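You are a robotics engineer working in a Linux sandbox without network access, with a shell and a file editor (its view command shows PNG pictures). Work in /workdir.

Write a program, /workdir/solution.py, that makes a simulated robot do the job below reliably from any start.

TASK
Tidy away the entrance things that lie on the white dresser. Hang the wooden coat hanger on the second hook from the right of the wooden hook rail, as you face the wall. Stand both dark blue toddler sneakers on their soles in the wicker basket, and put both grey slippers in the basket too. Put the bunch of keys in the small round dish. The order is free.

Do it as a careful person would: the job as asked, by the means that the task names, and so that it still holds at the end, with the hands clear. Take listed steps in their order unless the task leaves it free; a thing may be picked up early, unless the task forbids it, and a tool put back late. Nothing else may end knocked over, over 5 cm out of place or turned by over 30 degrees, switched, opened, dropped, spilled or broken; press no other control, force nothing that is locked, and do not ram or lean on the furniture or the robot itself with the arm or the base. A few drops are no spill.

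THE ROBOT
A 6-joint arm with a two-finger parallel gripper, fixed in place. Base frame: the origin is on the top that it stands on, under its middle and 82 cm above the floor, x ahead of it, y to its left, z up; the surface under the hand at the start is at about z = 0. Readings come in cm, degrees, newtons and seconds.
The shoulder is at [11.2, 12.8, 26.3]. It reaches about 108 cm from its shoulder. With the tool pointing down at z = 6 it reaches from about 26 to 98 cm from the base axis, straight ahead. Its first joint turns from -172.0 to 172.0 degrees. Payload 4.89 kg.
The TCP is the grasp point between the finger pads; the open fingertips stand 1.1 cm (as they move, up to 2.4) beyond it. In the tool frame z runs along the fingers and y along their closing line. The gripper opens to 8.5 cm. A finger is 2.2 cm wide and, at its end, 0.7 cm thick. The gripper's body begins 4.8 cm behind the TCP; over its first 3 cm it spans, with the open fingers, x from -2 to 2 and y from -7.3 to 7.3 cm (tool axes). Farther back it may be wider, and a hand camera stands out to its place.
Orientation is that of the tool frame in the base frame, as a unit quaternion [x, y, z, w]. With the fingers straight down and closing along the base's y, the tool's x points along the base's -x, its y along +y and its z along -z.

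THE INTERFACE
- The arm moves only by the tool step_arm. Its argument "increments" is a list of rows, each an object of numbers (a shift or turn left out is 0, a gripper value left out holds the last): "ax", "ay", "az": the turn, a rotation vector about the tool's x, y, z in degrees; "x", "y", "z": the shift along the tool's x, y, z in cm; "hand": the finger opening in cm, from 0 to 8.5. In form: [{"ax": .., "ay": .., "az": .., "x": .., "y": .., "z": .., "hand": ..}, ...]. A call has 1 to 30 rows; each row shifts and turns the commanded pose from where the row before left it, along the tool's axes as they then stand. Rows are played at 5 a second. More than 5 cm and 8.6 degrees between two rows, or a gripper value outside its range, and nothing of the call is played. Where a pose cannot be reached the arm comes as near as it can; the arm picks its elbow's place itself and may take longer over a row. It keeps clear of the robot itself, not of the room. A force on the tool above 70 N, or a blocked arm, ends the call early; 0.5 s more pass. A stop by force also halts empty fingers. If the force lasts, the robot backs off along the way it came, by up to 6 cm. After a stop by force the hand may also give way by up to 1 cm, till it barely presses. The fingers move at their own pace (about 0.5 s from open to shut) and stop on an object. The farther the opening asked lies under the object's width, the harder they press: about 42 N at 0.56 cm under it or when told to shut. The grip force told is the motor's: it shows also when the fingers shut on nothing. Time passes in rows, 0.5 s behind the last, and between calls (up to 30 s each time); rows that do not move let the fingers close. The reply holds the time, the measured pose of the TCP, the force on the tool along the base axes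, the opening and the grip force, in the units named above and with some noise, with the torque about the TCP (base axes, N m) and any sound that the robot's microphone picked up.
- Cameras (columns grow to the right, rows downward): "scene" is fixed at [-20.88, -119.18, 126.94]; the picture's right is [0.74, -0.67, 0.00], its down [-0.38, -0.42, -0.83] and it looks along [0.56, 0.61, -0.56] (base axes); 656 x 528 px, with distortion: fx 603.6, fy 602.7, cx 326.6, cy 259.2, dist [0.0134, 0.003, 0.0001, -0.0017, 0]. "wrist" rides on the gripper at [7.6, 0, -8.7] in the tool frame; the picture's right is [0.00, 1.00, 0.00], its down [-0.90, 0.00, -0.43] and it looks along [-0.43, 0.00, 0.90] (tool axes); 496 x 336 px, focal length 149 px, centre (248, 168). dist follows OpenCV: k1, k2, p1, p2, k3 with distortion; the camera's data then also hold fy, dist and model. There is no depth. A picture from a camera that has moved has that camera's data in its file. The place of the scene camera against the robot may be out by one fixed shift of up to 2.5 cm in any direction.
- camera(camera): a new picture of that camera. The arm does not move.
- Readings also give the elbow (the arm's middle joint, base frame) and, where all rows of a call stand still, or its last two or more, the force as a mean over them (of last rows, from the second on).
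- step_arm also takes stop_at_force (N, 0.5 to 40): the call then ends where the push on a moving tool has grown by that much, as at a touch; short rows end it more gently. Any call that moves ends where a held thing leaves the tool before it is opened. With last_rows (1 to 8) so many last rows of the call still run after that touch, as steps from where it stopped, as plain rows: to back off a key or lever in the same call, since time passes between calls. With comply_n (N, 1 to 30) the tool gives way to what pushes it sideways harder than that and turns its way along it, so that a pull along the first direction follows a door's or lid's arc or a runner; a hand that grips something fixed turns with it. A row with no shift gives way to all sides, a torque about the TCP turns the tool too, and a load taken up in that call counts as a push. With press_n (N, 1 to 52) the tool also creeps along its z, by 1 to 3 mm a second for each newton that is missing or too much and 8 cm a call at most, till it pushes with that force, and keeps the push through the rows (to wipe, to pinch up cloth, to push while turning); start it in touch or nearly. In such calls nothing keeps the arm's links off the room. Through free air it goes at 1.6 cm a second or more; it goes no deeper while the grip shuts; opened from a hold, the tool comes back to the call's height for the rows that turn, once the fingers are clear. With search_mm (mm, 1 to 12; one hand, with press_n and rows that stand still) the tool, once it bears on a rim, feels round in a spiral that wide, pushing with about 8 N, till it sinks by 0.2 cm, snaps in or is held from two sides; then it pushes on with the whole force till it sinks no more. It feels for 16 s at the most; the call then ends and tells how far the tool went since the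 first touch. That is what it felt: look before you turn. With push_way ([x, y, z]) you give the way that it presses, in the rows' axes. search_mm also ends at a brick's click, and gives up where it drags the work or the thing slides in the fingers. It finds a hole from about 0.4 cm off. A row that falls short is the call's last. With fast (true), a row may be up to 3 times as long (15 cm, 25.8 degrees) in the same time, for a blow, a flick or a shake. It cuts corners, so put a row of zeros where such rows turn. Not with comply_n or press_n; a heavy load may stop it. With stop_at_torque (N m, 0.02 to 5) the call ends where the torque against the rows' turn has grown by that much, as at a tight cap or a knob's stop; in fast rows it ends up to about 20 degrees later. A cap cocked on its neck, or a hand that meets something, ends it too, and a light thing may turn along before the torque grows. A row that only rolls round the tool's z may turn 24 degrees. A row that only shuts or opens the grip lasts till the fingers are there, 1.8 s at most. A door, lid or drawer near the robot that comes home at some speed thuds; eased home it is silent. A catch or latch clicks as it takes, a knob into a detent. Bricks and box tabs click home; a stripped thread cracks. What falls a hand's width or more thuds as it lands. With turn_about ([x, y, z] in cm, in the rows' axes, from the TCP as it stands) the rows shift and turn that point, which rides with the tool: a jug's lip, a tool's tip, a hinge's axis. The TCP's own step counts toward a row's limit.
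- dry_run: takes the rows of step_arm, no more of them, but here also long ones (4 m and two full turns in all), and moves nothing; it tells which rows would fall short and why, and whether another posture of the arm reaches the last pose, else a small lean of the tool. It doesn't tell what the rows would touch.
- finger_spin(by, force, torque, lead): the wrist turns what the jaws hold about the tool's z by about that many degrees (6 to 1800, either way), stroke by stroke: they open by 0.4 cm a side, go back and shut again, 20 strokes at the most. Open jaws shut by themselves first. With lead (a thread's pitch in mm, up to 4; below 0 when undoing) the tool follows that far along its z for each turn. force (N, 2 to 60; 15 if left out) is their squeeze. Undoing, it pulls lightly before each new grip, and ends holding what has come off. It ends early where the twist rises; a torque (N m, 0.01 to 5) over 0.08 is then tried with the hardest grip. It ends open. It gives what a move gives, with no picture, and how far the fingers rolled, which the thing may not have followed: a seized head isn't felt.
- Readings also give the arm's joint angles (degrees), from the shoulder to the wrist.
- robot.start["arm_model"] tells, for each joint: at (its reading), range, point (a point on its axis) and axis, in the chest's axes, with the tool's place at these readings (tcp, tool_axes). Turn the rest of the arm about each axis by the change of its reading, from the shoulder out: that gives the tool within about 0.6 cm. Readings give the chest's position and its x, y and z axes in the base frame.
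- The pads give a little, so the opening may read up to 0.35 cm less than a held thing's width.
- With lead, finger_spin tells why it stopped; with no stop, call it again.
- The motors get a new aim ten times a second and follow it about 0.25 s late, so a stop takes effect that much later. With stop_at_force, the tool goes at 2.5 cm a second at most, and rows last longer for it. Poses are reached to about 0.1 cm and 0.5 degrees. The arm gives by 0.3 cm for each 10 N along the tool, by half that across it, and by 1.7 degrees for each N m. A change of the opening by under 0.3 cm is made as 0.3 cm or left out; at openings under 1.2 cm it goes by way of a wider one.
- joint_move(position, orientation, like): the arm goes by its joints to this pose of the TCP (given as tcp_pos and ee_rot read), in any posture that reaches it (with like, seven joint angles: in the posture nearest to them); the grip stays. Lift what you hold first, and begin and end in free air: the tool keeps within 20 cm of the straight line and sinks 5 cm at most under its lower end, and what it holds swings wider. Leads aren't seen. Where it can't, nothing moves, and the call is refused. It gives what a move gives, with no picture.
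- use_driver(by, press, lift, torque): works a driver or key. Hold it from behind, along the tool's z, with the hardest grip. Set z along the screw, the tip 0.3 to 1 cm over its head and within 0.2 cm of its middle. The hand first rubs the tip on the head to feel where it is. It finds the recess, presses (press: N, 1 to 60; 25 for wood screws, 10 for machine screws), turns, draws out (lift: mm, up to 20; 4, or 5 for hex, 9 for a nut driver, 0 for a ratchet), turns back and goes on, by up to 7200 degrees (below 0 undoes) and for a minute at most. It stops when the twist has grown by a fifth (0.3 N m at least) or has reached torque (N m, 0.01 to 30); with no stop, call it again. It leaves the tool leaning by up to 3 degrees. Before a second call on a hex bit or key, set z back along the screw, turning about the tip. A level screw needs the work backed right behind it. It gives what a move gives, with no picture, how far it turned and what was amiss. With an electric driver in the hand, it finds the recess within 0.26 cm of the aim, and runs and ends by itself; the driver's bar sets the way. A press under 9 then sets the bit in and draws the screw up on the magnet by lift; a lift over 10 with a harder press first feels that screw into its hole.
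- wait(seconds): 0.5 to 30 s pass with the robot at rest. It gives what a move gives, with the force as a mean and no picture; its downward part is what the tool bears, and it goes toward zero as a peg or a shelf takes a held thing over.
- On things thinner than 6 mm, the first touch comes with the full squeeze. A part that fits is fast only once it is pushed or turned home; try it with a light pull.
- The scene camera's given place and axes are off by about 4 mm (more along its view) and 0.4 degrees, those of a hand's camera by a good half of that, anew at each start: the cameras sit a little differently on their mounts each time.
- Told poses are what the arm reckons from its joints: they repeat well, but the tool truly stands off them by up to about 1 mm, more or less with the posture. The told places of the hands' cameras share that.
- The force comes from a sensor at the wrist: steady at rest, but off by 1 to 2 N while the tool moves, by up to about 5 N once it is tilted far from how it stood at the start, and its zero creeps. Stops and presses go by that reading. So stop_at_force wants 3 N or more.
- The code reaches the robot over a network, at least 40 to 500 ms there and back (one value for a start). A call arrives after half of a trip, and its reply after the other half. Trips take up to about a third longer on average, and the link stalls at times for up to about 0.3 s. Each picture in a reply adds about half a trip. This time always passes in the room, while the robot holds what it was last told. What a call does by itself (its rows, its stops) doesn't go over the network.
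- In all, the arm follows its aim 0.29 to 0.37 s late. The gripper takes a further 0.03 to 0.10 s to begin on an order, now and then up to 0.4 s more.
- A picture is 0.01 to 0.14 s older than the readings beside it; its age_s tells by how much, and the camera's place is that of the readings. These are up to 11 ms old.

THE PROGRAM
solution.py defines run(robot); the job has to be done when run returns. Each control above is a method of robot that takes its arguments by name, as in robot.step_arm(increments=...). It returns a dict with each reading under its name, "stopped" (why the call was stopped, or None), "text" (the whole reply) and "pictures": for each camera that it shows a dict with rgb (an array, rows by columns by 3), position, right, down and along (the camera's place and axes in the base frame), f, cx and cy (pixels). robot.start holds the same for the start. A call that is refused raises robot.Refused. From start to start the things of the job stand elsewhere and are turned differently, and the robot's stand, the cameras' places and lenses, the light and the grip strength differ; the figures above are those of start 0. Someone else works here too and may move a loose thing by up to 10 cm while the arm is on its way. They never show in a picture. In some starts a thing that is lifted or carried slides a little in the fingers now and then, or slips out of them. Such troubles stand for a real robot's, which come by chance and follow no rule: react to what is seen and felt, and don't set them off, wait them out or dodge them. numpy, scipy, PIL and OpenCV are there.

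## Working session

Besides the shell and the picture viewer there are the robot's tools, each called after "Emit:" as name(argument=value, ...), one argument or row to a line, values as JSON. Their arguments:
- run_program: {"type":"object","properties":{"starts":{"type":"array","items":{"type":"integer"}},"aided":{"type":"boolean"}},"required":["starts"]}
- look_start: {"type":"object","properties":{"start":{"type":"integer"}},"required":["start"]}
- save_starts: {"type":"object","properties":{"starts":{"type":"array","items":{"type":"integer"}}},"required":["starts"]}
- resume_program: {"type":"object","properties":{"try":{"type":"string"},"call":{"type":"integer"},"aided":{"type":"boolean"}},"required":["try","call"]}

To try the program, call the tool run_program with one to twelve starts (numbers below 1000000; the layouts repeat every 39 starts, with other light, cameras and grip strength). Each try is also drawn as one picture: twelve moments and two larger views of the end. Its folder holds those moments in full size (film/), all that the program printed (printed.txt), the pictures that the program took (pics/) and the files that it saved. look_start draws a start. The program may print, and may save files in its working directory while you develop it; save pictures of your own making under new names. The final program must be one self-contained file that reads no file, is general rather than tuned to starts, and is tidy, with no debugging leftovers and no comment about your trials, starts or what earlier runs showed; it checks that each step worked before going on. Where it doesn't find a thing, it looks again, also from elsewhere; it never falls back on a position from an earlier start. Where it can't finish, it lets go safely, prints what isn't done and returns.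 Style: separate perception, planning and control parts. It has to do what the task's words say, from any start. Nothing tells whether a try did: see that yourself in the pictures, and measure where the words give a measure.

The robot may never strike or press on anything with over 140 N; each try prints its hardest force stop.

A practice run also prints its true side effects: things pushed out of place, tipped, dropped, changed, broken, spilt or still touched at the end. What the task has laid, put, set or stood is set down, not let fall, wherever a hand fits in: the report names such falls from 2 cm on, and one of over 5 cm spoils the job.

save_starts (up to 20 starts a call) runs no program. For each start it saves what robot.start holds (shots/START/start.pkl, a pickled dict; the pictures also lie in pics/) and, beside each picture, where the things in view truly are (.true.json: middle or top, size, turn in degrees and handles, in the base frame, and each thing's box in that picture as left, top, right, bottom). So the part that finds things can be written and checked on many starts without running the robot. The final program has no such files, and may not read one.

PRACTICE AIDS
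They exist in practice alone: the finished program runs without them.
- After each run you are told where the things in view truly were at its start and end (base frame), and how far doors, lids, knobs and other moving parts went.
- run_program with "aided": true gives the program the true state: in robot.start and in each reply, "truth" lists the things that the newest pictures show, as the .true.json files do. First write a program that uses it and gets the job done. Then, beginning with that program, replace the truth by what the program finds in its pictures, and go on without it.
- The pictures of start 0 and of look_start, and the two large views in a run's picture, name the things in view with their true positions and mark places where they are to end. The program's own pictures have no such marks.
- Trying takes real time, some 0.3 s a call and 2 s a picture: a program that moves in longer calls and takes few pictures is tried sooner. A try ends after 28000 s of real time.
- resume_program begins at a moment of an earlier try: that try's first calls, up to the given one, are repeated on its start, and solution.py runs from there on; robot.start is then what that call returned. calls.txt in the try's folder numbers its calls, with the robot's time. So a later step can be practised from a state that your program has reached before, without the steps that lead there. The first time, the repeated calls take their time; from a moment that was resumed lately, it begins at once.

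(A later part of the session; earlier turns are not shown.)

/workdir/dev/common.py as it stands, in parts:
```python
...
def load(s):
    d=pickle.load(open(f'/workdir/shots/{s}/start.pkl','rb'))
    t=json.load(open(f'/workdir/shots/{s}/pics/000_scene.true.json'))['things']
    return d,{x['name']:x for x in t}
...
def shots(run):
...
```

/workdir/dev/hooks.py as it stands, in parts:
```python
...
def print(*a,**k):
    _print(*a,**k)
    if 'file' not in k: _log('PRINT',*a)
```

View /workdir/runs/032_start7/film.png

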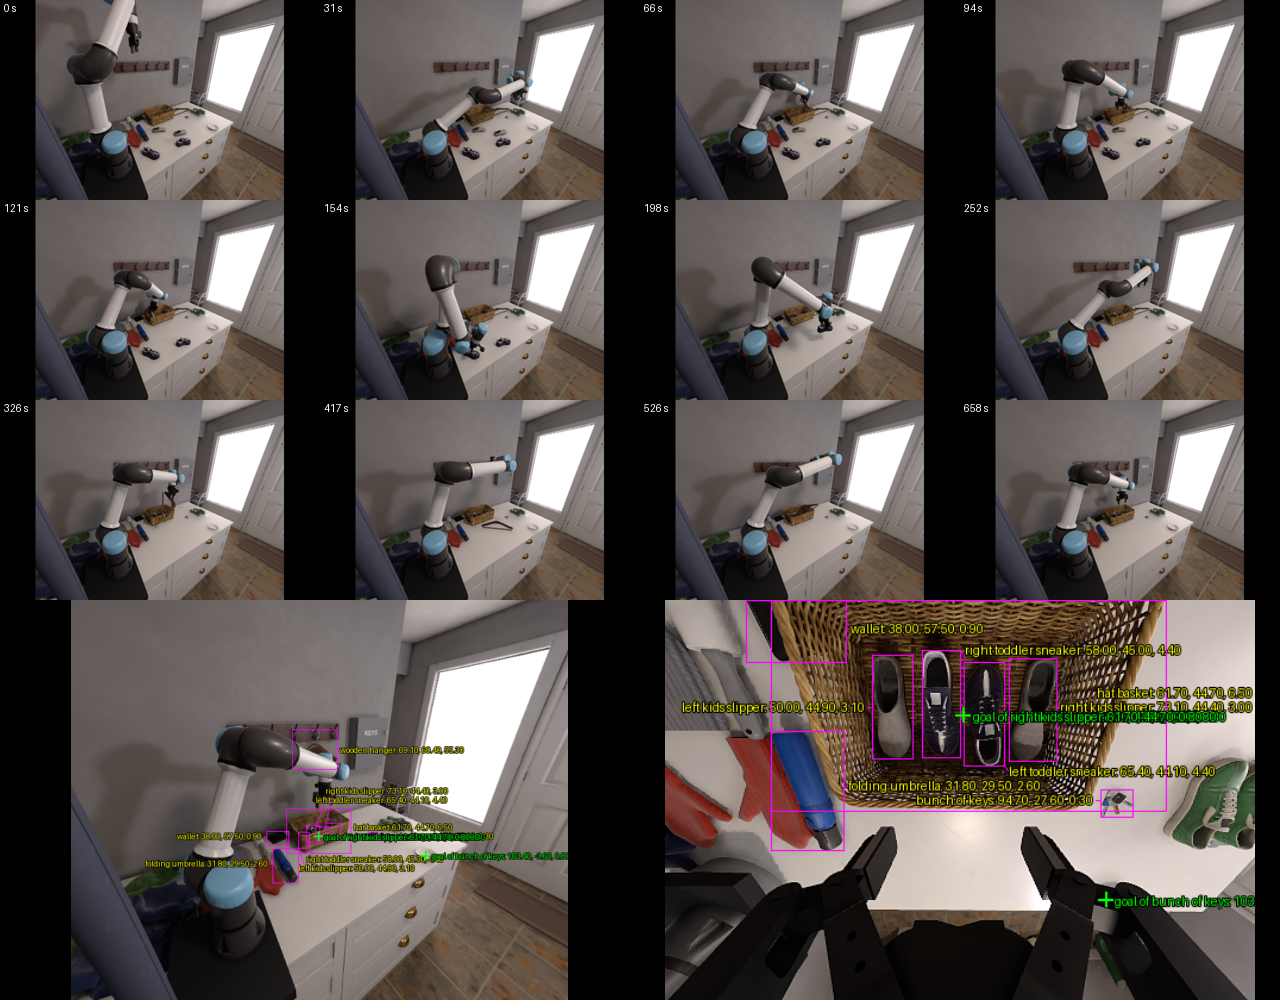

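```bash
cd /workdir/dev; python3 - <<'E'
import pickle,numpy as np
S=pickle.load(open('/workdir/runs/032_start7/shots.pkl','rb'))
for c in S:
    if c['call']>=278:
        h=[x for x in c['truth'] or [] if x['name']=='wooden hanger']
        print(c['call'],c['tag'][:50],np.round(c['tcp'],1),[(x['centre'],x['yaw'],x.get('tilt')) for x in h])
E
sed -n 284,298p ../runs/032_start7/calls.txt | cut -c1-200
echo; grep -v '^\[[0-9]*\] \(search\)' ../runs/032_start30/log.txt | awk -F'[][]' '$2>=398 && $2<=545' | grep -v 'basket 0\.\|measure_wall' | cut -c1-200 | head -60
```

```text
280 280 pick<hang_hanger<work_on<tidy [60.3 46.7 21.9] [([68.3, 47.9, 22.0], -10.0, 4)]
282 282 thread_hanger<hang_hanger<work_on<tidy [60.8 41.4 48. ] [([68.6, 42.8, 49.8], 2.0, 66)]
284 284 thread_hanger<hang_hanger<work_on<tidy [61.  43.5 60.2] [([68.8, 44.7, 62.1], 1.0, 63)]
298 298 look<check_hanger<inspect<work_on [69.1 40.7 68.6] [([69.1, 60.4, 55.3], 2.0, 90)]
300 300 look<check_hanger<inspect<tidy [69.1 40.8 68.6] [([69.1, 60.4, 55.3], 2.0, 90)]
302 302 look<look_into_basket<check_shoe<inspect [61.5 37.  26.2] [([69.1, 60.4, 55.3], 2.0, 90)]
304 304 look<look_into_basket<check_shoe<inspect [61.3 37.1 26.2] [([69.1, 60.4, 55.3], 2.0, 90)]
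306 306 look<look_into_basket<check_shoe<inspect [61.3 37.1 26.2] [([69.1, 60.4, 55.3], 2.0, 90)]
308 308 look<look_into_basket<check_shoe<inspect [61.3 37.1 26.2] [([69.1, 60.4, 55.3], 2.0, 90)]
284 611.9 s camera
285 615.9 s step_arm
286 618.3 s step_arm
287 620.4 s step_arm
288 622.5 s step_arm
289 624.6 s step_arm
290 626.9 s step_arm
291 630.0 s step_arm
292 631.1 s step_arm
293 632.2 s step_arm
294 634.1 s step_arm
295 635.6 s step_arm
296 637.6 s step_arm
297 642.1 s step_arm
298 642.2 s camera

[398] FALL [  7.5 -28.9  55.2]
[398] PRINT Trouble: the hanger slipped out of the fingers.
[401] refine hanger 0.04 seen 0.8 at [63.6 59.6 55.3] yaw 1 tilt 80 | err [-14.6   8.5  48.6] -55 ttilt 34 (0.2s) best<find_hanging<check_hanger<inspect
[401] refine hanger 0.03 seen 0.8 at [64.9 58.8 56.1] yaw 177 tilt 100 | err [-13.3   9.1  49.2] 121 ttilt 34 (0.2s) best<find_hanging<check_hanger<inspect
[403] refine hanger 0.05 seen 0.8 at [62.3 61.5 55.1] yaw 9 tilt 80 | err [-15.7  10.5  48.4] -47 ttilt 34 (0.2s) best<find_hanging<check_hanger<inspect
[403] refine hanger 0.05 seen 0.8 at [65.3 60.1 55.5] yaw -171 tilt 101 | err [-13.   10.4  48.6] 133 ttilt 34 (0.2s) best<find_hanging<check_hanger<inspect
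[405] refine hanger 0.03 seen 1.0 at [62.4 61.2 55.7] yaw -2 tilt 87 | err [-15.8  10.1  48.9] -58 ttilt 34 (0.2s) best<find_hanging<check_hanger<inspect
[405] refine hanger 0.03 seen 1.0 at [64.3 60.  55.7] yaw 170 tilt 100 | err [-13.8  10.2  48.7] 114 ttilt 34 (0.1s) best<find_hanging<check_hanger<inspect
[413] refine hanger 0.12 seen 1.0 at [72.2 37.3  0. ] yaw -13 tilt 0 | err [ -6.  -13.1  -6.1] -69 ttilt 34 (0.2s) best_sighting<follow<find_fallen_hanger<check_hanger
[413] refine hanger 0.33 seen 1.0 at [78.2 54.5  6.3] yaw 56 tilt 29 | err [0.1 4.5 0.1] -0 ttilt 34 (0.4s) search_fallen_hanger<best_sighting<follow<find_fallen_hanger
[413] refine hanger 0.31 seen 1.0 at [78.1 54.8  7.7] yaw -123 tilt 153 | err [-0.2  4.1  0.3] -179 ttilt 34 (0.4s) search_fallen_hanger<best_sighting<follow<find_fallen_hanger
[413] refine hanger 0.42 seen 1.0 at [78.1 58.1  5.7] yaw -123 tilt 153 | err [-0.1  7.4 -1.8] -179 ttilt 34 (0.4s) search_fallen_hanger<best_sighting<follow<find_fallen_hanger
[413] refine hanger 0.38 seen 1.0 at [78.4 58.1  4. ] yaw 62 tilt 27 | err [ 0.2  8.  -2.1] 6 ttilt 34 (0.4s) search_fallen_hanger<best_sighting<follow<find_fallen_hanger
[413] refine hanger 0.40 seen 1.0 at [82.3 62.1  2.2] yaw 49 tilt 27 | err [ 4.2 12.  -4. ] -7 ttilt 34 (0.4s) search_fallen_hanger<best_sighting<follow<find_fallen_hanger
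[413] refine hanger 0.40 seen 1.0 at [82.5 62.7  3.4] yaw -131 tilt 153 | err [ 4.2 12.  -4. ] 173 ttilt 34 (0.4s) search_fallen_hanger<best_sighting<follow<find_fallen_hanger
[413] refine hanger 0.34 seen 1.0 at [76.6 47.6  8.4] yaw 73 tilt 84 | err [-1.  -3.   1.7] 17 ttilt 34 (0.4s) search_fallen_hanger<best_sighting<follow<find_fallen_hanger
[413] refine hanger 0.33 seen 1.0 at [77.5 46.9  8.3] yaw -107 tilt 98 | err [-1.3 -3.3  1.4] -163 ttilt 34 (0.4s) search_fallen_hanger<best_sighting<follow<find_fallen_hanger
[413] refine hanger 0.31 seen 1.0 at [86.9 52.7  8.2] yaw 69 tilt 153 | err [8.7 1.9 0.8] 13 ttilt 34 (0.4s) search_fallen_hanger<best_sighting<follow<find_fallen_hanger
[413] refine hanger 0.30 seen 1.0 at [86.9 52.   7. ] yaw -119 tilt 28 | err [8.8 1.9 0.8] -175 ttilt 34 (0.4s) search_fallen_hanger<best_sighting<follow<find_fallen_hanger
[425] refine hanger 0.42 seen 1.0 at [57.9 34.2 11.5] yaw -180 tilt 88 | err [-20.3 -15.5   4.8] 124 ttilt 34 (0.3s) search_fallen_hanger<best_sighting<take_stock<survey
[425] refine hanger 0.42 seen 1.0 at [58.2 35.6 11. ] yaw 1 tilt 95 | err [-20.  -15.5   4.1] -55 ttilt 34 (0.3s) search_fallen_hanger<best_sighting<take_stock<survey
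[425] refine hanger 0.39 seen 1.0 at [47.  35.5 12.4] yaw 177 tilt 88 | err [-31.2 -15.6   5.6] 121 ttilt 34 (0.4s) search_fallen_hanger<best_sighting<take_stock<survey
[425] refine hanger 0.39 seen 1.0 at [47.2 34.2 12.5] yaw -3 tilt 92 | err [-31.  -15.5   5.7] -59 ttilt 34 (0.5s) search_fallen_hanger<best_sighting<take_stock<survey
[425] refine hanger 0.42 seen 1.0 at [57.  35.9  1.2] yaw -180 tilt 93 | err [-21.2 -15.2  -5.6] 124 ttilt 34 (0.5s) search_fallen_hanger<best_sighting<take_stock<survey
[425] refine hanger 0.42 seen 1.0 at [57.  34.5  1.1] yaw 0 tilt 87 | err [-21.2 -15.2  -5.6] -56 ttilt 34 (0.5s) search_fallen_hanger<best_sighting<take_stock<survey
[425] refine hanger 0.41 seen 1.0 at [57.2 35.2  2.2] yaw 178 tilt 86 | err [-21.  -15.9  -4.6] 122 ttilt 34 (0.5s) search_fallen_hanger<best_sighting<take_stock<survey
[425] refine hanger 0.41 seen 1.0 at [57.  33.9  2.7] yaw -2 tilt 94 | err [-21.2 -15.8  -4.2] -58 ttilt 34 (0.5s) search_fallen_hanger<best_sighting<take_stock<survey
[425] refine hanger 0.41 seen 1.0 at [57.6 36.   0.2] yaw -180 tilt 94 | err [-20.6 -15.1  -6.6] 124 ttilt 34 (0.5s) search_fallen_hanger<best_sighting<take_stock<survey
[425] refine hanger 0.41 seen 1.0 at [56.7 34.3  1.1] yaw 0 tilt 88 | err [-21.5 -15.4  -5.7] -56 ttilt 34 (0.5s) search_fallen_hanger<best_sighting<take_stock<survey
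[425] find_clutter 123 (0.0s) take_stock<survey<find<check_hanger
[431] plan_hanger_grasp [44.  34.5 18.8] q [  -4   29  143  162   10 -113] tilt 80 open 6.3 slide None (0.0s) reach_for<pick<hang_hanger<work_on
[433] refine hanger 0.05 seen 1.0 at [47.1 34.2 12.5] yaw -2 tilt 92 | err [-31.1 -15.5   5.7] -58 ttilt 34 (0.1s) best_sighting<follow<reach_for<pick
[435] refine hanger 0.33 seen 0.9 at [47.1 33.9 12.5] yaw -1 tilt 91 | err [-31.1 -15.8   5.7] -57 ttilt 34 (0.1s) best_sighting<follow<find<reach_for
[435] plan_hanger_grasp [44.  34.1 18.2] q [ -5  42 113  19  10 122] tilt 97 open 6.3 slide None (0.0s) reach_for<pick<hang_hanger<work_on
[438] refine hanger 0.07 seen 0.9 at [47.1 33.9 12.5] yaw -1 tilt 91 | err [-31.1 -15.8   5.7] -57 ttilt 34 (0.1s) best_sighting<follow<reach_for<pick
[440] refine hanger 0.11 seen 0.8 at [46.6 35.6 12.5] yaw -5 tilt 91 | err [-31.5 -14.1   5.7] -61 ttilt 34 (0.1s) confirm<reach_for<pick<hang_hanger
[442] refine hanger 0.07 seen 0.9 at [47.1 33.9 12.4] yaw -1 tilt 91 | err [-31.1 -15.8   5.6] -57 ttilt 34 (0.1s) best_sighting<follow<reach_for<pick
[444] refine hanger 0.28 seen 0.8 at [47.  33.8 12.4] yaw -2 tilt 92 | err [-31.2 -15.9   5.6] -58 ttilt 34 (0.1s) best_sighting<follow<find<reach_for
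[446] refine hanger 0.25 seen 0.8 at [46.9 33.8 12.4] yaw -2 tilt 92 | err [-31.3 -15.9   5.6] -58 ttilt 34 (0.2s) best_sighting<follow<find<reach_for
[448] refine hanger 0.19 seen 0.8 at [47.  33.9 12.5] yaw -1 tilt 91 | err [-31.2 -15.8   5.6] -57 ttilt 34 (0.3s) best_sighting<follow<find<reach_for
[448] refine hanger 0.19 seen 0.9 at [28.4 33.8  9.6] yaw 27 tilt 44 | err [-50.3 -16.6   3.3] -29 ttilt 34 (0.5s) search_fallen_hanger<best_sighting<follow<find
[448] refine hanger 0.22 seen 0.9 at [28.6 33.9 12.1] yaw -157 tilt 136 | err [-49.1 -16.5   4.8] 147 ttilt 34 (0.5s) search_fallen_hanger<best_sighting<follow<find
[448] refine hanger 0.22 seen 1.0 at [37.9 28.5 17.4] yaw -164 tilt 78 | err [-40.5 -21.2  10.8] 140 ttilt 34 (0.5s) search_fallen_hanger<best_sighting<follow<find
[448] refine hanger 0.22 seen 0.9 at [37.5 29.8 17.7] yaw 16 tilt 102 | err [-40.5 -21.3  10.7] -40 ttilt 34 (0.5s) search_fallen_hanger<best_sighting<follow<find
[448] refine hanger 0.18 seen 1.0 at [41.  32.4 13.2] yaw -160 tilt 97 | err [-37.4 -17.4   6.3] 144 ttilt 34 (0.5s) search_fallen_hanger<best_sighting<follow<find
[448] refine hanger 0.18 seen 1.0 at [40.5 34.  13. ] yaw 21 tilt 79 | err [-37.4 -17.1   6.3] -35 ttilt 34 (0.5s) search_fallen_hanger<best_sighting<follow<find
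[448] refine hanger 0.19 seen 0.9 at [34.9 27.1 16.3] yaw -157 tilt 45 | err [-43.8 -23.3  10. ] 147 ttilt 34 (0.5s) search_fallen_hanger<best_sighting<follow<find
[448] refine hanger 0.21 seen 0.9 at [33.8 25.6 17.4] yaw 12 tilt 135 | err [-43.9 -24.8  10.1] -44 ttilt 34 (0.5s) search_fallen_hanger<best_sighting<follow<find
[448] refine hanger 0.18 seen 1.0 at [36.  32.7 13.7] yaw 21 tilt 75 | err [-41.9 -18.4   7.1] -35 ttilt 34 (0.5s) search_fallen_hanger<best_sighting<follow<find
[448] refine hanger 0.18 seen 1.0 at [36.5 31.4 14.1] yaw -160 tilt 105 | err [-41.9 -18.3   7.1] 144 ttilt 34 (0.5s) search_fallen_hanger<best_sighting<follow<find
[460] refine hanger 0.43 seen 1.0 at [57.6 35.6 11.2] yaw -2 tilt 86 | err [-20.6 -15.5   4.4] -58 ttilt 34 (0.5s) search_fallen_hanger<best_sighting<take_stock<survey
[460] refine hanger 0.43 seen 1.0 at [57.6 34.2 11.3] yaw 179 tilt 94 | err [-20.6 -15.5   4.5] 123 ttilt 34 (0.4s) search_fallen_hanger<best_sighting<take_stock<survey
[460] refine hanger 0.43 seen 1.0 at [59.  35.5  2.1] yaw 179 tilt 90 | err [-19.2 -15.6  -4.7] 123 ttilt 34 (0.4s) search_fallen_hanger<best_sighting<take_stock<survey
[460] refine hanger 0.43 seen 1.0 at [59.4 34.   2.5] yaw -1 tilt 90 | err [-18.8 -15.7  -4.4] -57 ttilt 34 (0.3s) search_fallen_hanger<best_sighting<take_stock<survey
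[460] refine hanger 0.39 seen 1.0 at [52.  34.5 12. ] yaw 177 tilt 91 | err [-26.2 -15.2   5.2] 121 ttilt 34 (0.4s) search_fallen_hanger<best_sighting<take_stock<survey
[460] refine hanger 0.41 seen 1.0 at [51.9 35.9 12.3] yaw -3 tilt 89 | err [-26.3 -15.2   5.5] -59 ttilt 34 (0.4s) search_fallen_hanger<best_sighting<take_stock<survey
[460] refine hanger 0.42 seen 1.0 at [62.  34.8  1.4] yaw -1 tilt 85 | err [-16.3 -14.9  -5.3] -57 ttilt 34 (0.4s) search_fallen_hanger<best_sighting<take_stock<survey
[460] refine hanger 0.45 seen 1.0 at [60.3 36.2  1.8] yaw 179 tilt 96 | err [-17.9 -14.9  -5.1] 123 ttilt 34 (0.5s) search_fallen_hanger<best_sighting<take_stock<survey
[460] refine hanger 0.36 seen 1.0 at [49.4 36.  13.7] yaw 5 tilt 88 | err [-28.7 -15.1   6.9] -51 ttilt 34 (0.5s) search_fallen_hanger<best_sighting<take_stock<survey
[460] refine hanger 0.37 seen 1.0 at [48.6 34.7 13.7] yaw -177 tilt 91 | err [-29.6 -15.    6.9] 127 ttilt 34 (0.5s) search_fallen_hanger<best_sighting<take_stock<survey
```

```bash
cd /workdir/dev; python3 - <<'E'
import pickle,numpy as np
for r in ('12','30'):
  S=pickle.load(open(f'/workdir/runs/032_start{r}/shots.pkl','rb')); last=None
  print(r)
  for c in S:
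    h=[x for x in c['truth'] or [] if x['name']=='hat basket']
    if h:
        v=np.r_[h[0]['centre'][:2],h[0]['yaw']]
        if last is None or np.abs(v-last).max()>0.6: print(' ',c['call'],c['tag'][:70],v); last=v
E
grep -v '^\[[0-9]*\] \(search\)' ../runs/032_start12/log.txt | awk -F'[][]' '$2>=238 && $2<=345' | grep -v 'measure_wall' | cut -c1-200 | head -60
```

```text
12
  18 18 look<survey<tidy [ 72.1  -8.5 -45. ]
  155 155 look<find_fallen_hanger<check_hanger<inspect [ 72.7  -8.4 -45. ]
  178 178 pick<hang_hanger<work_on<tidy [ 72.1  -9.  -44. ]
  249 249 look<find_fallen_hanger<check_hanger<inspect [ 68.2 -14.8 -60. ]
  302 302 reach_for<pick<hang_hanger<work_on [ 68.2 -14.7 -59. ]
30
  12 12 look<survey<tidy [57. 45.  0.]
  348 348 pick<hang_hanger<work_on<tidy [56.3 43.6  0. ]
  409 409 look<find_fallen_hanger<check_hanger<inspect [56.3 43.6 -1. ]
  672 672 pick<hang_hanger<work_on<tidy [55.6 43.4 -2. ]
[238] FALL [  2.7 -35.7  34. ]
[238] PRINT Trouble: the hanger slipped out of the fingers.
[241] refine hanger 0.04 seen 0.8 at [85.8 -2.4 55.3] yaw -54 tilt 83 | err [10.4 24.1 43.3] 125 ttilt 34 (0.2s) best<find_hanging<check_hanger<inspect
[241] refine hanger 0.03 seen 0.8 at [87.6 -4.9 55.7] yaw 146 tilt 106 | err [13.2 22.6 43.4] -35 ttilt 34 (0.2s) best<find_hanging<check_hanger<inspect
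[243] refine hanger 0.05 seen 0.8 at [91.6 -2.2 55.6] yaw -16 tilt 81 | err [16.5 24.  43.7] 163 ttilt 34 (0.2s) best<find_hanging<check_hanger<inspect
[243] refine hanger 0.05 seen 0.8 at [87.4 -4.8 55.6] yaw 130 tilt 103 | err [13.1 22.6 43.3] -51 ttilt 34 (0.2s) best<find_hanging<check_hanger<inspect
[245] refine hanger 0.03 seen 1.0 at [88.4 -0.7 55.1] yaw -53 tilt 82 | err [13.1 25.7 43.1] 126 ttilt 34 (0.1s) best<find_hanging<check_hanger<inspect
[245] refine hanger 0.03 seen 1.0 at [89.9 -0.8 55.3] yaw 123 tilt 98 | err [15.7 26.5 43.1] -58 ttilt 34 (0.1s) best<find_hanging<check_hanger<inspect
[253] refine basket 0.35 seen 1.0 at [ 69.8 -11.4   0. ] yaw -44 tilt 0 | err [ 1.6  3.4 -0. ] 16 ttilt None (0.1s) follow_basket<find_fallen_hanger<check_hanger<inspect
[253] refine hanger 0.14 seen 1.0 at [ 69.5 -25.7   0. ] yaw 12 tilt 0 | err [ -5.3   1.2 -11.4] -169 ttilt 34 (0.1s) best_sighting<follow<find_fallen_hanger<check_hanger
[253] refine hanger 0.52 seen 1.0 at [ 75.2 -27.3  11.5] yaw -179 tilt 34 | err [ 0.1 -0.2 -0. ] 0 ttilt 34 (0.4s) search_fallen_hanger<best_sighting<follow<find_fallen_hanger
[253] refine hanger 0.51 seen 1.0 at [ 74.5 -27.   12.6] yaw 1 tilt 147 | err [ 0.1 -0.2 -0. ] -180 ttilt 34 (0.4s) search_fallen_hanger<best_sighting<follow<find_fallen_hanger
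[253] refine hanger 0.51 seen 1.0 at [ 75.4 -27.4  11.5] yaw -180 tilt 34 | err [ 0.3 -0.3  0. ] -1 ttilt 34 (0.4s) search_fallen_hanger<best_sighting<follow<find_fallen_hanger
[253] refine hanger 0.49 seen 1.0 at [ 74.8 -27.2  11.9] yaw 0 tilt 147 | err [ 0.3 -0.4 -0.8] 179 ttilt 34 (0.4s) search_fallen_hanger<best_sighting<follow<find_fallen_hanger
[253] refine hanger 0.50 seen 0.9 at [ 88.4 -20.7  17.3] yaw -144 tilt 87 | err [13.2  6.8  5.3] 35 ttilt 34 (0.4s) search_fallen_hanger<best_sighting<follow<find_fallen_hanger
[253] refine hanger 0.47 seen 0.9 at [ 88.  -18.9  16.2] yaw 40 tilt 103 | err [13.6  7.4  3.9] -141 ttilt 34 (0.4s) search_fallen_hanger<best_sighting<follow<find_fallen_hanger
[253] refine hanger 0.46 seen 1.0 at [ 75.  -27.4  11.9] yaw -179 tilt 29 | err [-0.1 -0.4  0.4] -0 ttilt 34 (0.4s) search_fallen_hanger<best_sighting<follow<find_fallen_hanger
[253] refine hanger 0.47 seen 1.0 at [ 74.1 -26.8  13.5] yaw 3 tilt 146 | err [-0.4 -0.1  0.9] -178 ttilt 34 (0.4s) search_fallen_hanger<best_sighting<follow<find_fallen_hanger
[253] refine hanger 0.51 seen 1.0 at [ 75.2 -27.2  11.5] yaw -179 tilt 35 | err [ 0.1 -0.2 -0. ] 0 ttilt 34 (0.4s) search_fallen_hanger<best_sighting<follow<find_fallen_hanger
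[253] refine hanger 0.51 seen 1.0 at [ 74.5 -26.9  12.5] yaw 2 tilt 146 | err [ 0.1 -0.2 -0.1] -179 ttilt 34 (0.4s) search_fallen_hanger<best_sighting<follow<find_fallen_hanger
[259] plan_hanger_rescue [ 82.9 -23.6  16.6] q [-34  45  73 124  67 -67] tilt 24 open 6.3 slide None (0.1s) plan_hanger_grasp<g<reach_for<pick
[259] plan_hanger_grasp [ 82.9 -23.6  16.6] q [-34  45  73 124  67 -67] tilt 24 open 6.3 slide None (1.2s) reach_for<pick<hang_hanger<work_on
[261] refine hanger 0.49 seen 1.0 at [ 88.4 -20.8  17.3] yaw -144 tilt 87 | err [13.2  6.7  5.2] 35 ttilt 34 (0.1s) best_sighting<follow<reach_for<pick
[263] refine hanger 0.49 seen 1.0 at [ 89.1 -20.5  17.3] yaw -145 tilt 87 | err [13.9  7.   5.2] 34 ttilt 34 (0.1s) confirm<reach_for<pick<hang_hanger
[265] refine hanger 0.47 seen 0.8 at [ 88.3 -21.2  17.3] yaw -149 tilt 87 | err [13.2  6.3  5.2] 30 ttilt 34 (0.1s) confirm<pick<hang_hanger<work_on
[268] see_held_hanger hanger 0.51 seen 0.7 at [ 88.4 -21.2  26.3] yaw -151 tilt 91 | err [13.2  6.2  4.1] 29 ttilt 33 (2.4s) see_load<pick<hang_hanger<work_on
[270] see_held_hanger hanger 0.52 seen 0.7 at [ 88.3 -21.3  29.6] yaw -151 tilt 93 | err [13.2  6.1  4.1] 29 ttilt 33 (2.5s) see_load<pick<hang_hanger<work_on
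[270] plan_hanger_aside [ 61.8 -39.5  11.9] q [-31  48  83 122 139   9] tilt 50 open 6.3 slide None (0.0s) hang_hanger<work_on<tidy
[273] STOP stopped in row 5: the force on the tool changed by as much as was asked; the commanded pos straight<move<put_back<hang_hanger [ 63.5 -37.   14.4] [ 1.5 -0.3  1.9] [-29  46   0  81 114 139  
[280] refine hanger 0.04 seen 0.9 at [87.6 -0.9 55.6] yaw -52 tilt 76 | err [32.7 33.1 55.1] 144 ttilt 180 (0.1s) best<find_hanging<check_hanger<inspect
[280] refine hanger 0.04 seen 0.8 at [85.9 -5.2 55.8] yaw 140 tilt 93 | err [31.9 29.7 55.1] -24 ttilt 180 (0.1s) best<find_hanging<check_hanger<inspect
[282] refine hanger 0.05 seen 0.8 at [85.6 -0.6 55.1] yaw -49 tilt 83 | err [30.6 33.4 54.5] 147 ttilt 180 (0.2s) best<find_hanging<check_hanger<inspect
[282] refine hanger 0.05 seen 0.8 at [86.5 -4.5 55.8] yaw 130 tilt 105 | err [32.6 30.3 54.9] -34 ttilt 180 (0.1s) best<find_hanging<check_hanger<inspect
[284] refine hanger 0.03 seen 1.0 at [88.5 -0.9 55.9] yaw -39 tilt 77 | err [33.7 33.  55.3] 157 ttilt 180 (0.2s) best<find_hanging<check_hanger<inspect
[284] refine hanger 0.03 seen 1.0 at [89.8 -1.4 55.4] yaw 128 tilt 98 | err [35.9 33.4 54.6] -36 ttilt 180 (0.2s) best<find_hanging<check_hanger<inspect
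[292] refine basket 0.44 seen 0.7 at [ 70.2 -11.7   0. ] yaw -42 tilt 0 | err [ 2.1  3.1 -0. ] 18 ttilt None (0.1s) follow_basket<find_fallen_hanger<check_hanger<inspect
[292] refine hanger 0.08 seen 1.0 at [ 63.1 -42.9   0. ] yaw -7 tilt 0 | err [ 8.7 -8.5 -0. ] -171 ttilt 180 (0.2s) best_sighting<follow<find_fallen_hanger<check_hanger
[292] refine hanger 0.55 seen 1.0 at [ 54.9 -34.7   0.8] yaw 164 tilt 178 | err [ 0.5 -0.3 -0.6] 0 ttilt 180 (0.4s) search_fallen_hanger<best_sighting<follow<find_fallen_hanger
[292] refine hanger 0.54 seen 1.0 at [ 54.9 -34.8  -0.9] yaw -16 tilt 4 | err [ 0.5 -0.3 -0.9] -180 ttilt 180 (0.4s) search_fallen_hanger<best_sighting<follow<find_fallen_hanger
[292] refine hanger 0.54 seen 1.0 at [ 54.9 -34.7  -0.6] yaw -16 tilt 3 | err [ 0.5 -0.3 -0.6] -180 ttilt 180 (0.4s) search_fallen_hanger<best_sighting<follow<find_fallen_hanger
[292] refine hanger 0.55 seen 1.0 at [ 54.9 -34.7   0.8] yaw 164 tilt 177 | err [ 0.5 -0.3 -0.6] 0 ttilt 180 (0.4s) search_fallen_hanger<best_sighting<follow<find_fallen_hanger
[292] refine hanger 0.43 seen 1.0 at [ 54.7 -35.5   3.5] yaw 164 tilt 154 | err [ 0.4 -0.8  2.2] -0 ttilt 180 (0.4s) search_fallen_hanger<best_sighting<follow<find_fallen_hanger
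[292] refine hanger 0.42 seen 1.0 at [ 54.5 -34.8   2.7] yaw -16 tilt 22 | err [ 0.  -0.7  2.6] 180 ttilt 180 (0.4s) search_fallen_hanger<best_sighting<follow<find_fallen_hanger
[298] plan_hanger_grasp [ 60.6 -38.3   2.2] q [-47  45  95 140  90   0] tilt 0 open 6.3 slide None (0.0s) reach_for<pick<hang_hanger<work_on
[300] refine hanger 0.55 seen 1.0 at [ 54.3 -34.2   1.4] yaw 163 tilt 180 | err [-0.1  0.2  0. ] -1 ttilt 180 (0.1s) best_sighting<follow<reach_for<pick
[302] refine hanger 0.50 seen 0.8 at [ 53.8 -33.9   1.4] yaw 164 tilt 180 | err [-0.6  0.5  0. ] -0 ttilt 180 (0.1s) confirm<reach_for<pick<hang_hanger
[304] refine hanger 0.40 seen 0.6 at [ 53.5 -33.8   1.4] yaw 166 tilt 180 | err [-0.9  0.6  0. ] 2 ttilt 180 (0.1s) confirm<pick<hang_hanger<work_on
[307] see_held_hanger hanger 0.46 seen 0.6 at [ 53.8 -33.6  17.2] yaw 162 tilt 171 | err [-0.6  0.8  0.6] -0 ttilt 178 (2.7s) see_load<pick<hang_hanger<work_on
[309] see_held_hanger hanger 0.49 seen 0.8 at [ 54.5 -34.1  19.4] yaw 162 tilt 176 | err [ 0.2  0.1 -0.7] -0 ttilt 177 (2.3s) see_load<pick<hang_hanger<work_on
[309] plan_hanger_aside [ 65.5 -50.3   2.3] q [-50  56  70 127  90  55] tilt 0 open 6.3 slide None (0.0s) hang_hanger<work_on<tidy
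[311] see_held_hanger hanger 0.52 seen 0.7 at [ 75.2 -14.9  51.1] yaw 137 tilt 114 | err [0.5 0.5 0.1] 2 ttilt 115 (2.4s) see_load<thread_hanger<hang_hanger<work_on
[313] see_held_hanger hanger 0.51 seen 0.7 at [ 76.6 -13.6  62.9] yaw 135 tilt 116 | err [0.3 0.5 0.1] 3 ttilt 116 (2.6s) see_load<thread_hanger<hang_hanger<work_on
[321] STOP stopped in row 4: the force on the tool changed by as much as was asked; the commanded pos straight<move<thread_hanger<hang_hanger [ 88.3 -10.2  54.8] [-1.1  1.  -0.9] [-33  34   0  69 149 
[328] refine hanger 0.70 seen 1.0 at [90.7  0.1 54.2] yaw -44 tilt 77 | err [ 2.3  2.1 -0.9] -180 ttilt 90 (0.1s) best<find_hanging<check_hanger<inspect
[328] refine hanger 0.68 seen 1.0 at [88.9 -1.7 54.7] yaw 137 tilt 97 | err [ 1.5  1.3 -0.6] 1 ttilt 90 (0.1s) best<find_hanging<check_hanger<inspect
[330] refine hanger 0.70 seen 1.0 at [90.8  0.1 54.2] yaw -43 tilt 77 | err [ 2.4  2.1 -0.9] -179 ttilt 90 (0.1s) best<find_hanging<check_hanger<inspect
[330] refine hanger 0.67 seen 1.0 at [88.9 -1.7 54.8] yaw 137 tilt 97 | err [ 1.5  1.3 -0.6] 1 ttilt 90 (0.1s) best<find_hanging<check_hanger<inspect
[332] refine basket 0.28 seen 0.8 at [ 73.4 -10.4   0. ] yaw -45 tilt 0 | err [ 5.1  4.2 -0. ] 14 ttilt None (0.0s) follow_basket<look_into_basket<check_shoe<inspect
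[332] refine sneaker 0.21 seen 1.0 at [ 73.8 -12.8   0.8] yaw -120 tilt 3 | err [ 3.5 -3.  -0. ] -12 ttilt 0 (0.0s) best_sighting<follow<check_shoe<inspect
[332] refine slipper 0.11 seen 1.0 at [ 80.1 -18.5   1.6] yaw -126 tilt 19 | err [4.1 6.8 0.6] 14 ttilt 0 (0.0s) best_sighting<follow<check_shoe<inspect
```

```bash
cd /workdir/dev; grep 'basket 0\.' ../runs/032_start12/log.txt | cut -c1-230 | head -40; sed -n 228,242p ../runs/032_start12/calls.txt; awk -F'[][]' '$2>=205 && $2<=238' ../runs/032_start12/log.txt | grep -v 'search_fallen\|find_hanging' | cut -c1-220
```

```text
[4] search basket 0.67 seen 1.0 at [72.4 -8.   0. ] yaw 136 tilt 0 | err [0.3 0.5 0. ] -179 ttilt None; 0.31@-17,-34 (0.3s) find_basket<tidy
[20] refine basket 0.66 seen 0.7 at [72.2 -9.   0. ] yaw -45 tilt 0 | err [ 0.1 -0.5 -0. ] 0 ttilt None (0.1s) follow_basket<take_stock<survey<tidy
[31] refine basket 0.63 seen 0.4 at [71.6 -8.5  0. ] yaw -45 tilt 0 | err [-0.5 -0.  -0. ] 0 ttilt None (0.0s) confirm_basket<stow_shoe<work_on<tidy
[40] refine basket 0.58 seen 0.8 at [71.9 -8.5  0. ] yaw -45 tilt 0 | err [-0.2  0.  -0. ] -0 ttilt None (0.0s) follow_basket<look_into_basket<check_shoe<inspect
[51] refine basket 0.65 seen 0.4 at [72.2 -8.7  0. ] yaw -46 tilt 0 | err [ 0.1 -0.2 -0. ] -1 ttilt None (0.0s) confirm_basket<stow_shoe<work_on<tidy
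[60] refine basket 0.61 seen 0.8 at [72.2 -8.9  0. ] yaw -45 tilt 0 | err [ 0.1 -0.4 -0. ] 0 ttilt None (0.0s) follow_basket<look_into_basket<check_shoe<inspect
[71] refine basket 0.52 seen 0.7 at [71.9 -8.7  0. ] yaw -45 tilt 0 | err [-0.2 -0.2 -0. ] 0 ttilt None (0.0s) confirm_basket<stow_shoe<work_on<tidy
[78] refine basket 0.57 seen 0.8 at [72.4 -8.9  0. ] yaw -45 tilt 0 | err [ 0.3 -0.4 -0. ] 0 ttilt None (0.0s) follow_basket<look_into_basket<check_shoe<inspect
[89] refine basket 0.52 seen 0.7 at [71.6 -8.5  0. ] yaw -45 tilt 0 | err [-0.5 -0.  -0. ] 0 ttilt None (0.0s) confirm_basket<stow_shoe<work_on<tidy
[96] refine basket 0.54 seen 0.8 at [72.3 -8.9  0. ] yaw -45 tilt 0 | err [ 0.2 -0.4 -0. ] 0 ttilt None (0.0s) follow_basket<look_into_basket<check_shoe<inspect
[96] search basket 0.39 seen 0.6 at [80.2 -8.5  0. ] yaw 47 tilt 0 | err [ 8.1 -0.   0. ] 92 ttilt None (0.1s) follow_basket<look_into_basket<check_shoe<inspect
[130] refine basket 0.52 seen 1.0 at [72.  -8.6  0. ] yaw -45 tilt 0 | err [-0.1 -0.1 -0. ] 0 ttilt None (0.1s) follow_basket<find_fallen_hanger<check_hanger<inspect
[130] search basket 0.37 seen 0.9 at [71.8  0.7  0. ] yaw 51 tilt 0 | err [-0.3  9.2 -0. ] 96 ttilt None (0.2s) follow_basket<find_fallen_hanger<check_hanger<inspect
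[161] refine basket 0.55 seen 1.0 at [72.8 -8.6  0. ] yaw -45 tilt 0 | err [ 0.1 -0.2 -0. ] -0 ttilt None (0.0s) follow_basket<find_fallen_hanger<check_hanger<inspect
[201] refine basket 0.50 seen 1.0 at [71.7 -8.6  0. ] yaw -44 tilt 0 | err [-0.4  0.4 -0. ] -0 ttilt None (0.0s) follow_basket<find_fallen_hanger<check_hanger<inspect
[201] search basket 0.37 seen 1.0 at [71.9 -0.7  0. ] yaw 46 tilt 0 | err [-0.2  8.3 -0. ] 90 ttilt None (0.2s) follow_basket<find_fallen_hanger<check_hanger<inspect
[215] refine basket 0.53 seen 1.0 at [72.3 -9.2  0. ] yaw -44 tilt 0 | err [ 0.2 -0.2 -0. ] -0 ttilt None (0.1s) follow_basket<find_fallen_hanger<check_hanger<inspect
[215] search basket 0.40 seen 1.0 at [72.1 -0.8  0. ] yaw 46 tilt 0 | err [ 0.   8.2 -0. ] 90 ttilt None (0.2s) follow_basket<find_fallen_hanger<check_hanger<inspect
[253] refine basket 0.35 seen 1.0 at [ 69.8 -11.4   0. ] yaw -44 tilt 0 | err [ 1.6  3.4 -0. ] 16 ttilt None (0.1s) follow_basket<find_fallen_hanger<check_hanger<inspect
[253] search basket 0.35 seen 0.8 at [68.4 -0.1  0. ] yaw 66 tilt 0 | err [ 0.2 14.7 -0. ] 126 ttilt None (0.2s) follow_basket<find_fallen_hanger<check_hanger<inspect
[292] refine basket 0.44 seen 0.7 at [ 70.2 -11.7   0. ] yaw -42 tilt 0 | err [ 2.1  3.1 -0. ] 18 ttilt None (0.1s) follow_basket<find_fallen_hanger<check_hanger<inspect
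[292] search basket 0.39 seen 0.5 at [63.2 -0.   0. ] yaw 102 tilt 0 | err [-4.9 14.8 -0. ] 162 ttilt None (0.2s) follow_basket<find_fallen_hanger<check_hanger<inspect
[332] refine basket 0.28 seen 0.8 at [ 73.4 -10.4   0. ] yaw -45 tilt 0 | err [ 5.1  4.2 -0. ] 14 ttilt None (0.0s) follow_basket<look_into_basket<check_shoe<inspect
[332] search basket 0.37 seen 0.8 at [ 76.  -15.9   0. ] yaw 32 tilt 0 | err [ 7.7 -1.3 -0. ] 91 ttilt None (0.1s) follow_basket<look_into_basket<check_shoe<inspect
[350] refine basket 0.30 seen 0.9 at [ 69.4 -11.5   0. ] yaw -41 tilt 0 | err [ 1.1  3.1 -0. ] 18 ttilt None (0.1s) follow_basket<take_stock<survey<find
[350] search basket 0.27 seen 0.9 at [61.2 -1.6  0. ] yaw 117 tilt 0 | err [-7.1 13.   0. ] 176 ttilt None (0.2s) follow_basket<take_stock<survey<find
[362] refine basket 0.29 seen 0.9 at [ 70.  -11.8   0. ] yaw -42 tilt 0 | err [ 1.7  2.8 -0. ] 17 ttilt None (0.1s) follow_basket<take_stock<survey<find
[362] search basket 0.24 seen 1.0 at [ 56.5 -19.4   0. ] yaw 102 tilt 0 | err [-11.8  -4.8   0. ] 161 ttilt None (0.2s) follow_basket<take_stock<survey<find
[365] refine basket 0.28 seen 0.8 at [72.6 -9.9  0. ] yaw -45 tilt 0 | err [ 4.3  4.7 -0. ] 14 ttilt None (0.0s) follow_basket<look_into_basket<check_shoe<inspect
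[365] search basket 0.41 seen 0.7 at [ 76.3 -16.5   0. ] yaw 32 tilt 0 | err [ 8.  -1.9 -0. ] 91 ttilt None (0.1s) follow_basket<look_into_basket<check_shoe<inspect
[377] refine basket 0.32 seen 0.9 at [ 69.4 -13.    0. ] yaw -49 tilt 0 | err [ 1.1  1.6 -0. ] 10 ttilt None (0.1s) follow_basket<take_stock<survey<find
[377] search basket 0.28 seen 0.9 at [61.2 -1.6  0. ] yaw 117 tilt 0 | err [-7.1 13.   0. ] 176 ttilt None (0.2s) follow_basket<take_stock<survey<find
[389] refine basket 0.26 seen 0.8 at [ 73.2 -11.5   0. ] yaw -55 tilt 0 | err [ 4.9  3.1 -0. ] 4 ttilt None (0.1s) follow_basket<take_stock<survey<find
[389] search basket 0.28 seen 0.9 at [60.7 -1.8  0. ] yaw 119 tilt 0 | err [-7.6 12.8 -0. ] 178 ttilt None (0.2s) follow_basket<take_stock<survey<find
[394] refine basket 0.30 seen 0.8 at [ 73.  -10.7   0. ] yaw -47 tilt 0 | err [ 4.7  3.9 -0. ] 12 ttilt None (0.0s) follow_basket<look_into_basket<check_shoe<inspect
[394] search basket 0.36 seen 0.7 at [ 76.  -16.1   0. ] yaw 32 tilt 0 | err [ 7.7 -1.5 -0. ] 91 ttilt None (0.1s) follow_basket<look_into_basket<check_shoe<inspect
[406] refine basket 0.31 seen 0.9 at [ 69.2 -12.5   0. ] yaw -46 tilt 0 | err [ 0.9  2.1 -0. ] 13 ttilt None (0.1s) follow_basket<take_stock<survey<find
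[406] search basket 0.27 seen 0.9 at [61.1 -1.6  0. ] yaw 117 tilt 0 | err [-7.2 13.  -0. ] 176 ttilt None (0.2s) follow_basket<take_stock<survey<find
[418] refine basket 0.29 seen 0.9 at [ 70.3 -11.7   0. ] yaw -43 tilt 0 | err [ 2.   2.9 -0. ] 16 ttilt None (0.1s) follow_basket<take_stock<survey<find
[418] search basket 0.30 seen 0.9 at [ 65.  -10.1   0. ] yaw 33 tilt 0 | err [-3.3  4.5 -0. ] 92 ttilt None (0.2s) follow_basket<take_stock<survey<find
228 572.9 s step_arm
229 574.2 s step_arm
230 576.1 s step_arm
231 578.3 s step_arm
232 578.5 s camera
233 584.6 s step_arm
234 586.4 s step_arm
235 588.1 s wait
236 589.6 s step_arm
237 591.4 s wait
238 593.4 s step_arm
239 595.2 s wait
240 598.9 s step_arm
241 599.2 s camera
242 602.2 s step_arm
[215] refine basket 0.53 seen 1.0 at [72.3 -9.2  0. ] yaw -44 tilt 0 | err [ 0.2 -0.2 -0. ] -0 ttilt None (0.1s) follow_basket<find_fallen_hanger<check_hanger<inspect
[215] search basket 0.40 seen 1.0 at [72.1 -0.8  0. ] yaw 46 tilt 0 | err [ 0.   8.2 -0. ] 90 ttilt None (0.2s) follow_basket<find_fallen_hanger<check_hanger<inspect
[215] refine hanger 0.22 seen 1.0 at [76.1 -4.9  0. ] yaw -2 tilt 0 | err [ -0.8  -1.6 -10.8] 93 ttilt 26 (0.1s) best_sighting<follow<find_fallen_hanger<check_hanger
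[215] search hanger 0.31 seen 1.0 at [82.  -2.4  0. ] yaw -93 tilt 0 | err [  5.1   0.9 -10.8] 2 ttilt 26 (1.6s) best_sighting<follow<find_fallen_hanger<check_hanger
[215] search hanger 0.29 seen 1.0 at [78.2 -6.4  0.8] yaw 22 tilt 0 | err [  1.3  -3.1 -10. ] 117 ttilt 26 (1.6s) best_sighting<follow<find_fallen_hanger<check_hanger
[221] measure_wall rail 1.00 seen 1.0 at [81.7 10.7  0. ] yaw -45 tilt 0 | err [ 0.2  0.2 -0. ] -0 ttilt None (3.3s) measure_hook<hang_hanger<work_on<tidy
[221] plan_hanger_grasp [75.9  2.5 13.4] q [ -19   38   92  128   62 -136] tilt 28 open 6.3 slide None (0.1s) reach_for<pick<hang_hanger<work_on
[223] refine hanger 0.58 seen 0.9 at [77.2 -3.  10.1] yaw -95 tilt 23 | err [ 0.1  0.  -0.8] 0 ttilt 26 (0.1s) best_sighting<follow<reach_for<pick
[223] search hanger 0.50 seen 0.5 at [ 68.8 -17.1   1.4] yaw -101 tilt 180 | err [ -8.1 -13.8 -10.8] -6 ttilt 26 (0.6s) best_sighting<follow<reach_for<pick
[223] search hanger 0.49 seen 0.4 at [ 68.8 -19.9   2.2] yaw -85 tilt 180 | err [ -8.1 -16.6 -10. ] 10 ttilt 26 (0.7s) best_sighting<follow<reach_for<pick
[225] refine hanger 0.58 seen 0.8 at [77.2 -2.9 10.1] yaw -94 tilt 23 | err [ 0.2  0.1 -0.8] 1 ttilt 26 (0.1s) confirm<reach_for<pick<hang_hanger
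[227] refine hanger 0.47 seen 0.6 at [77.4 -2.7 10.1] yaw -92 tilt 23 | err [ 0.3  0.4 -0.8] 3 ttilt 26 (0.1s) confirm<pick<hang_hanger<work_on
[232] see_held_hanger hanger 0.47 seen 0.5 at [74.4 -8.5 22.4] yaw -100 tilt 19 | err [-0.7 -0.9  1.6] -10 ttilt 48 (2.4s) see_load<pick<hang_hanger<work_on
[232] plan_hanger_aside [ 53.5 -33.6   1.5] q [-47  40 105 139  94 149] tilt 7 open 6.3 slide None (0.0s) hang_hanger<work_on<tidy
[238] FALL [  2.7 -35.7  34. ]
[238] PRINT Trouble: the hanger slipped out of the fingers.
```

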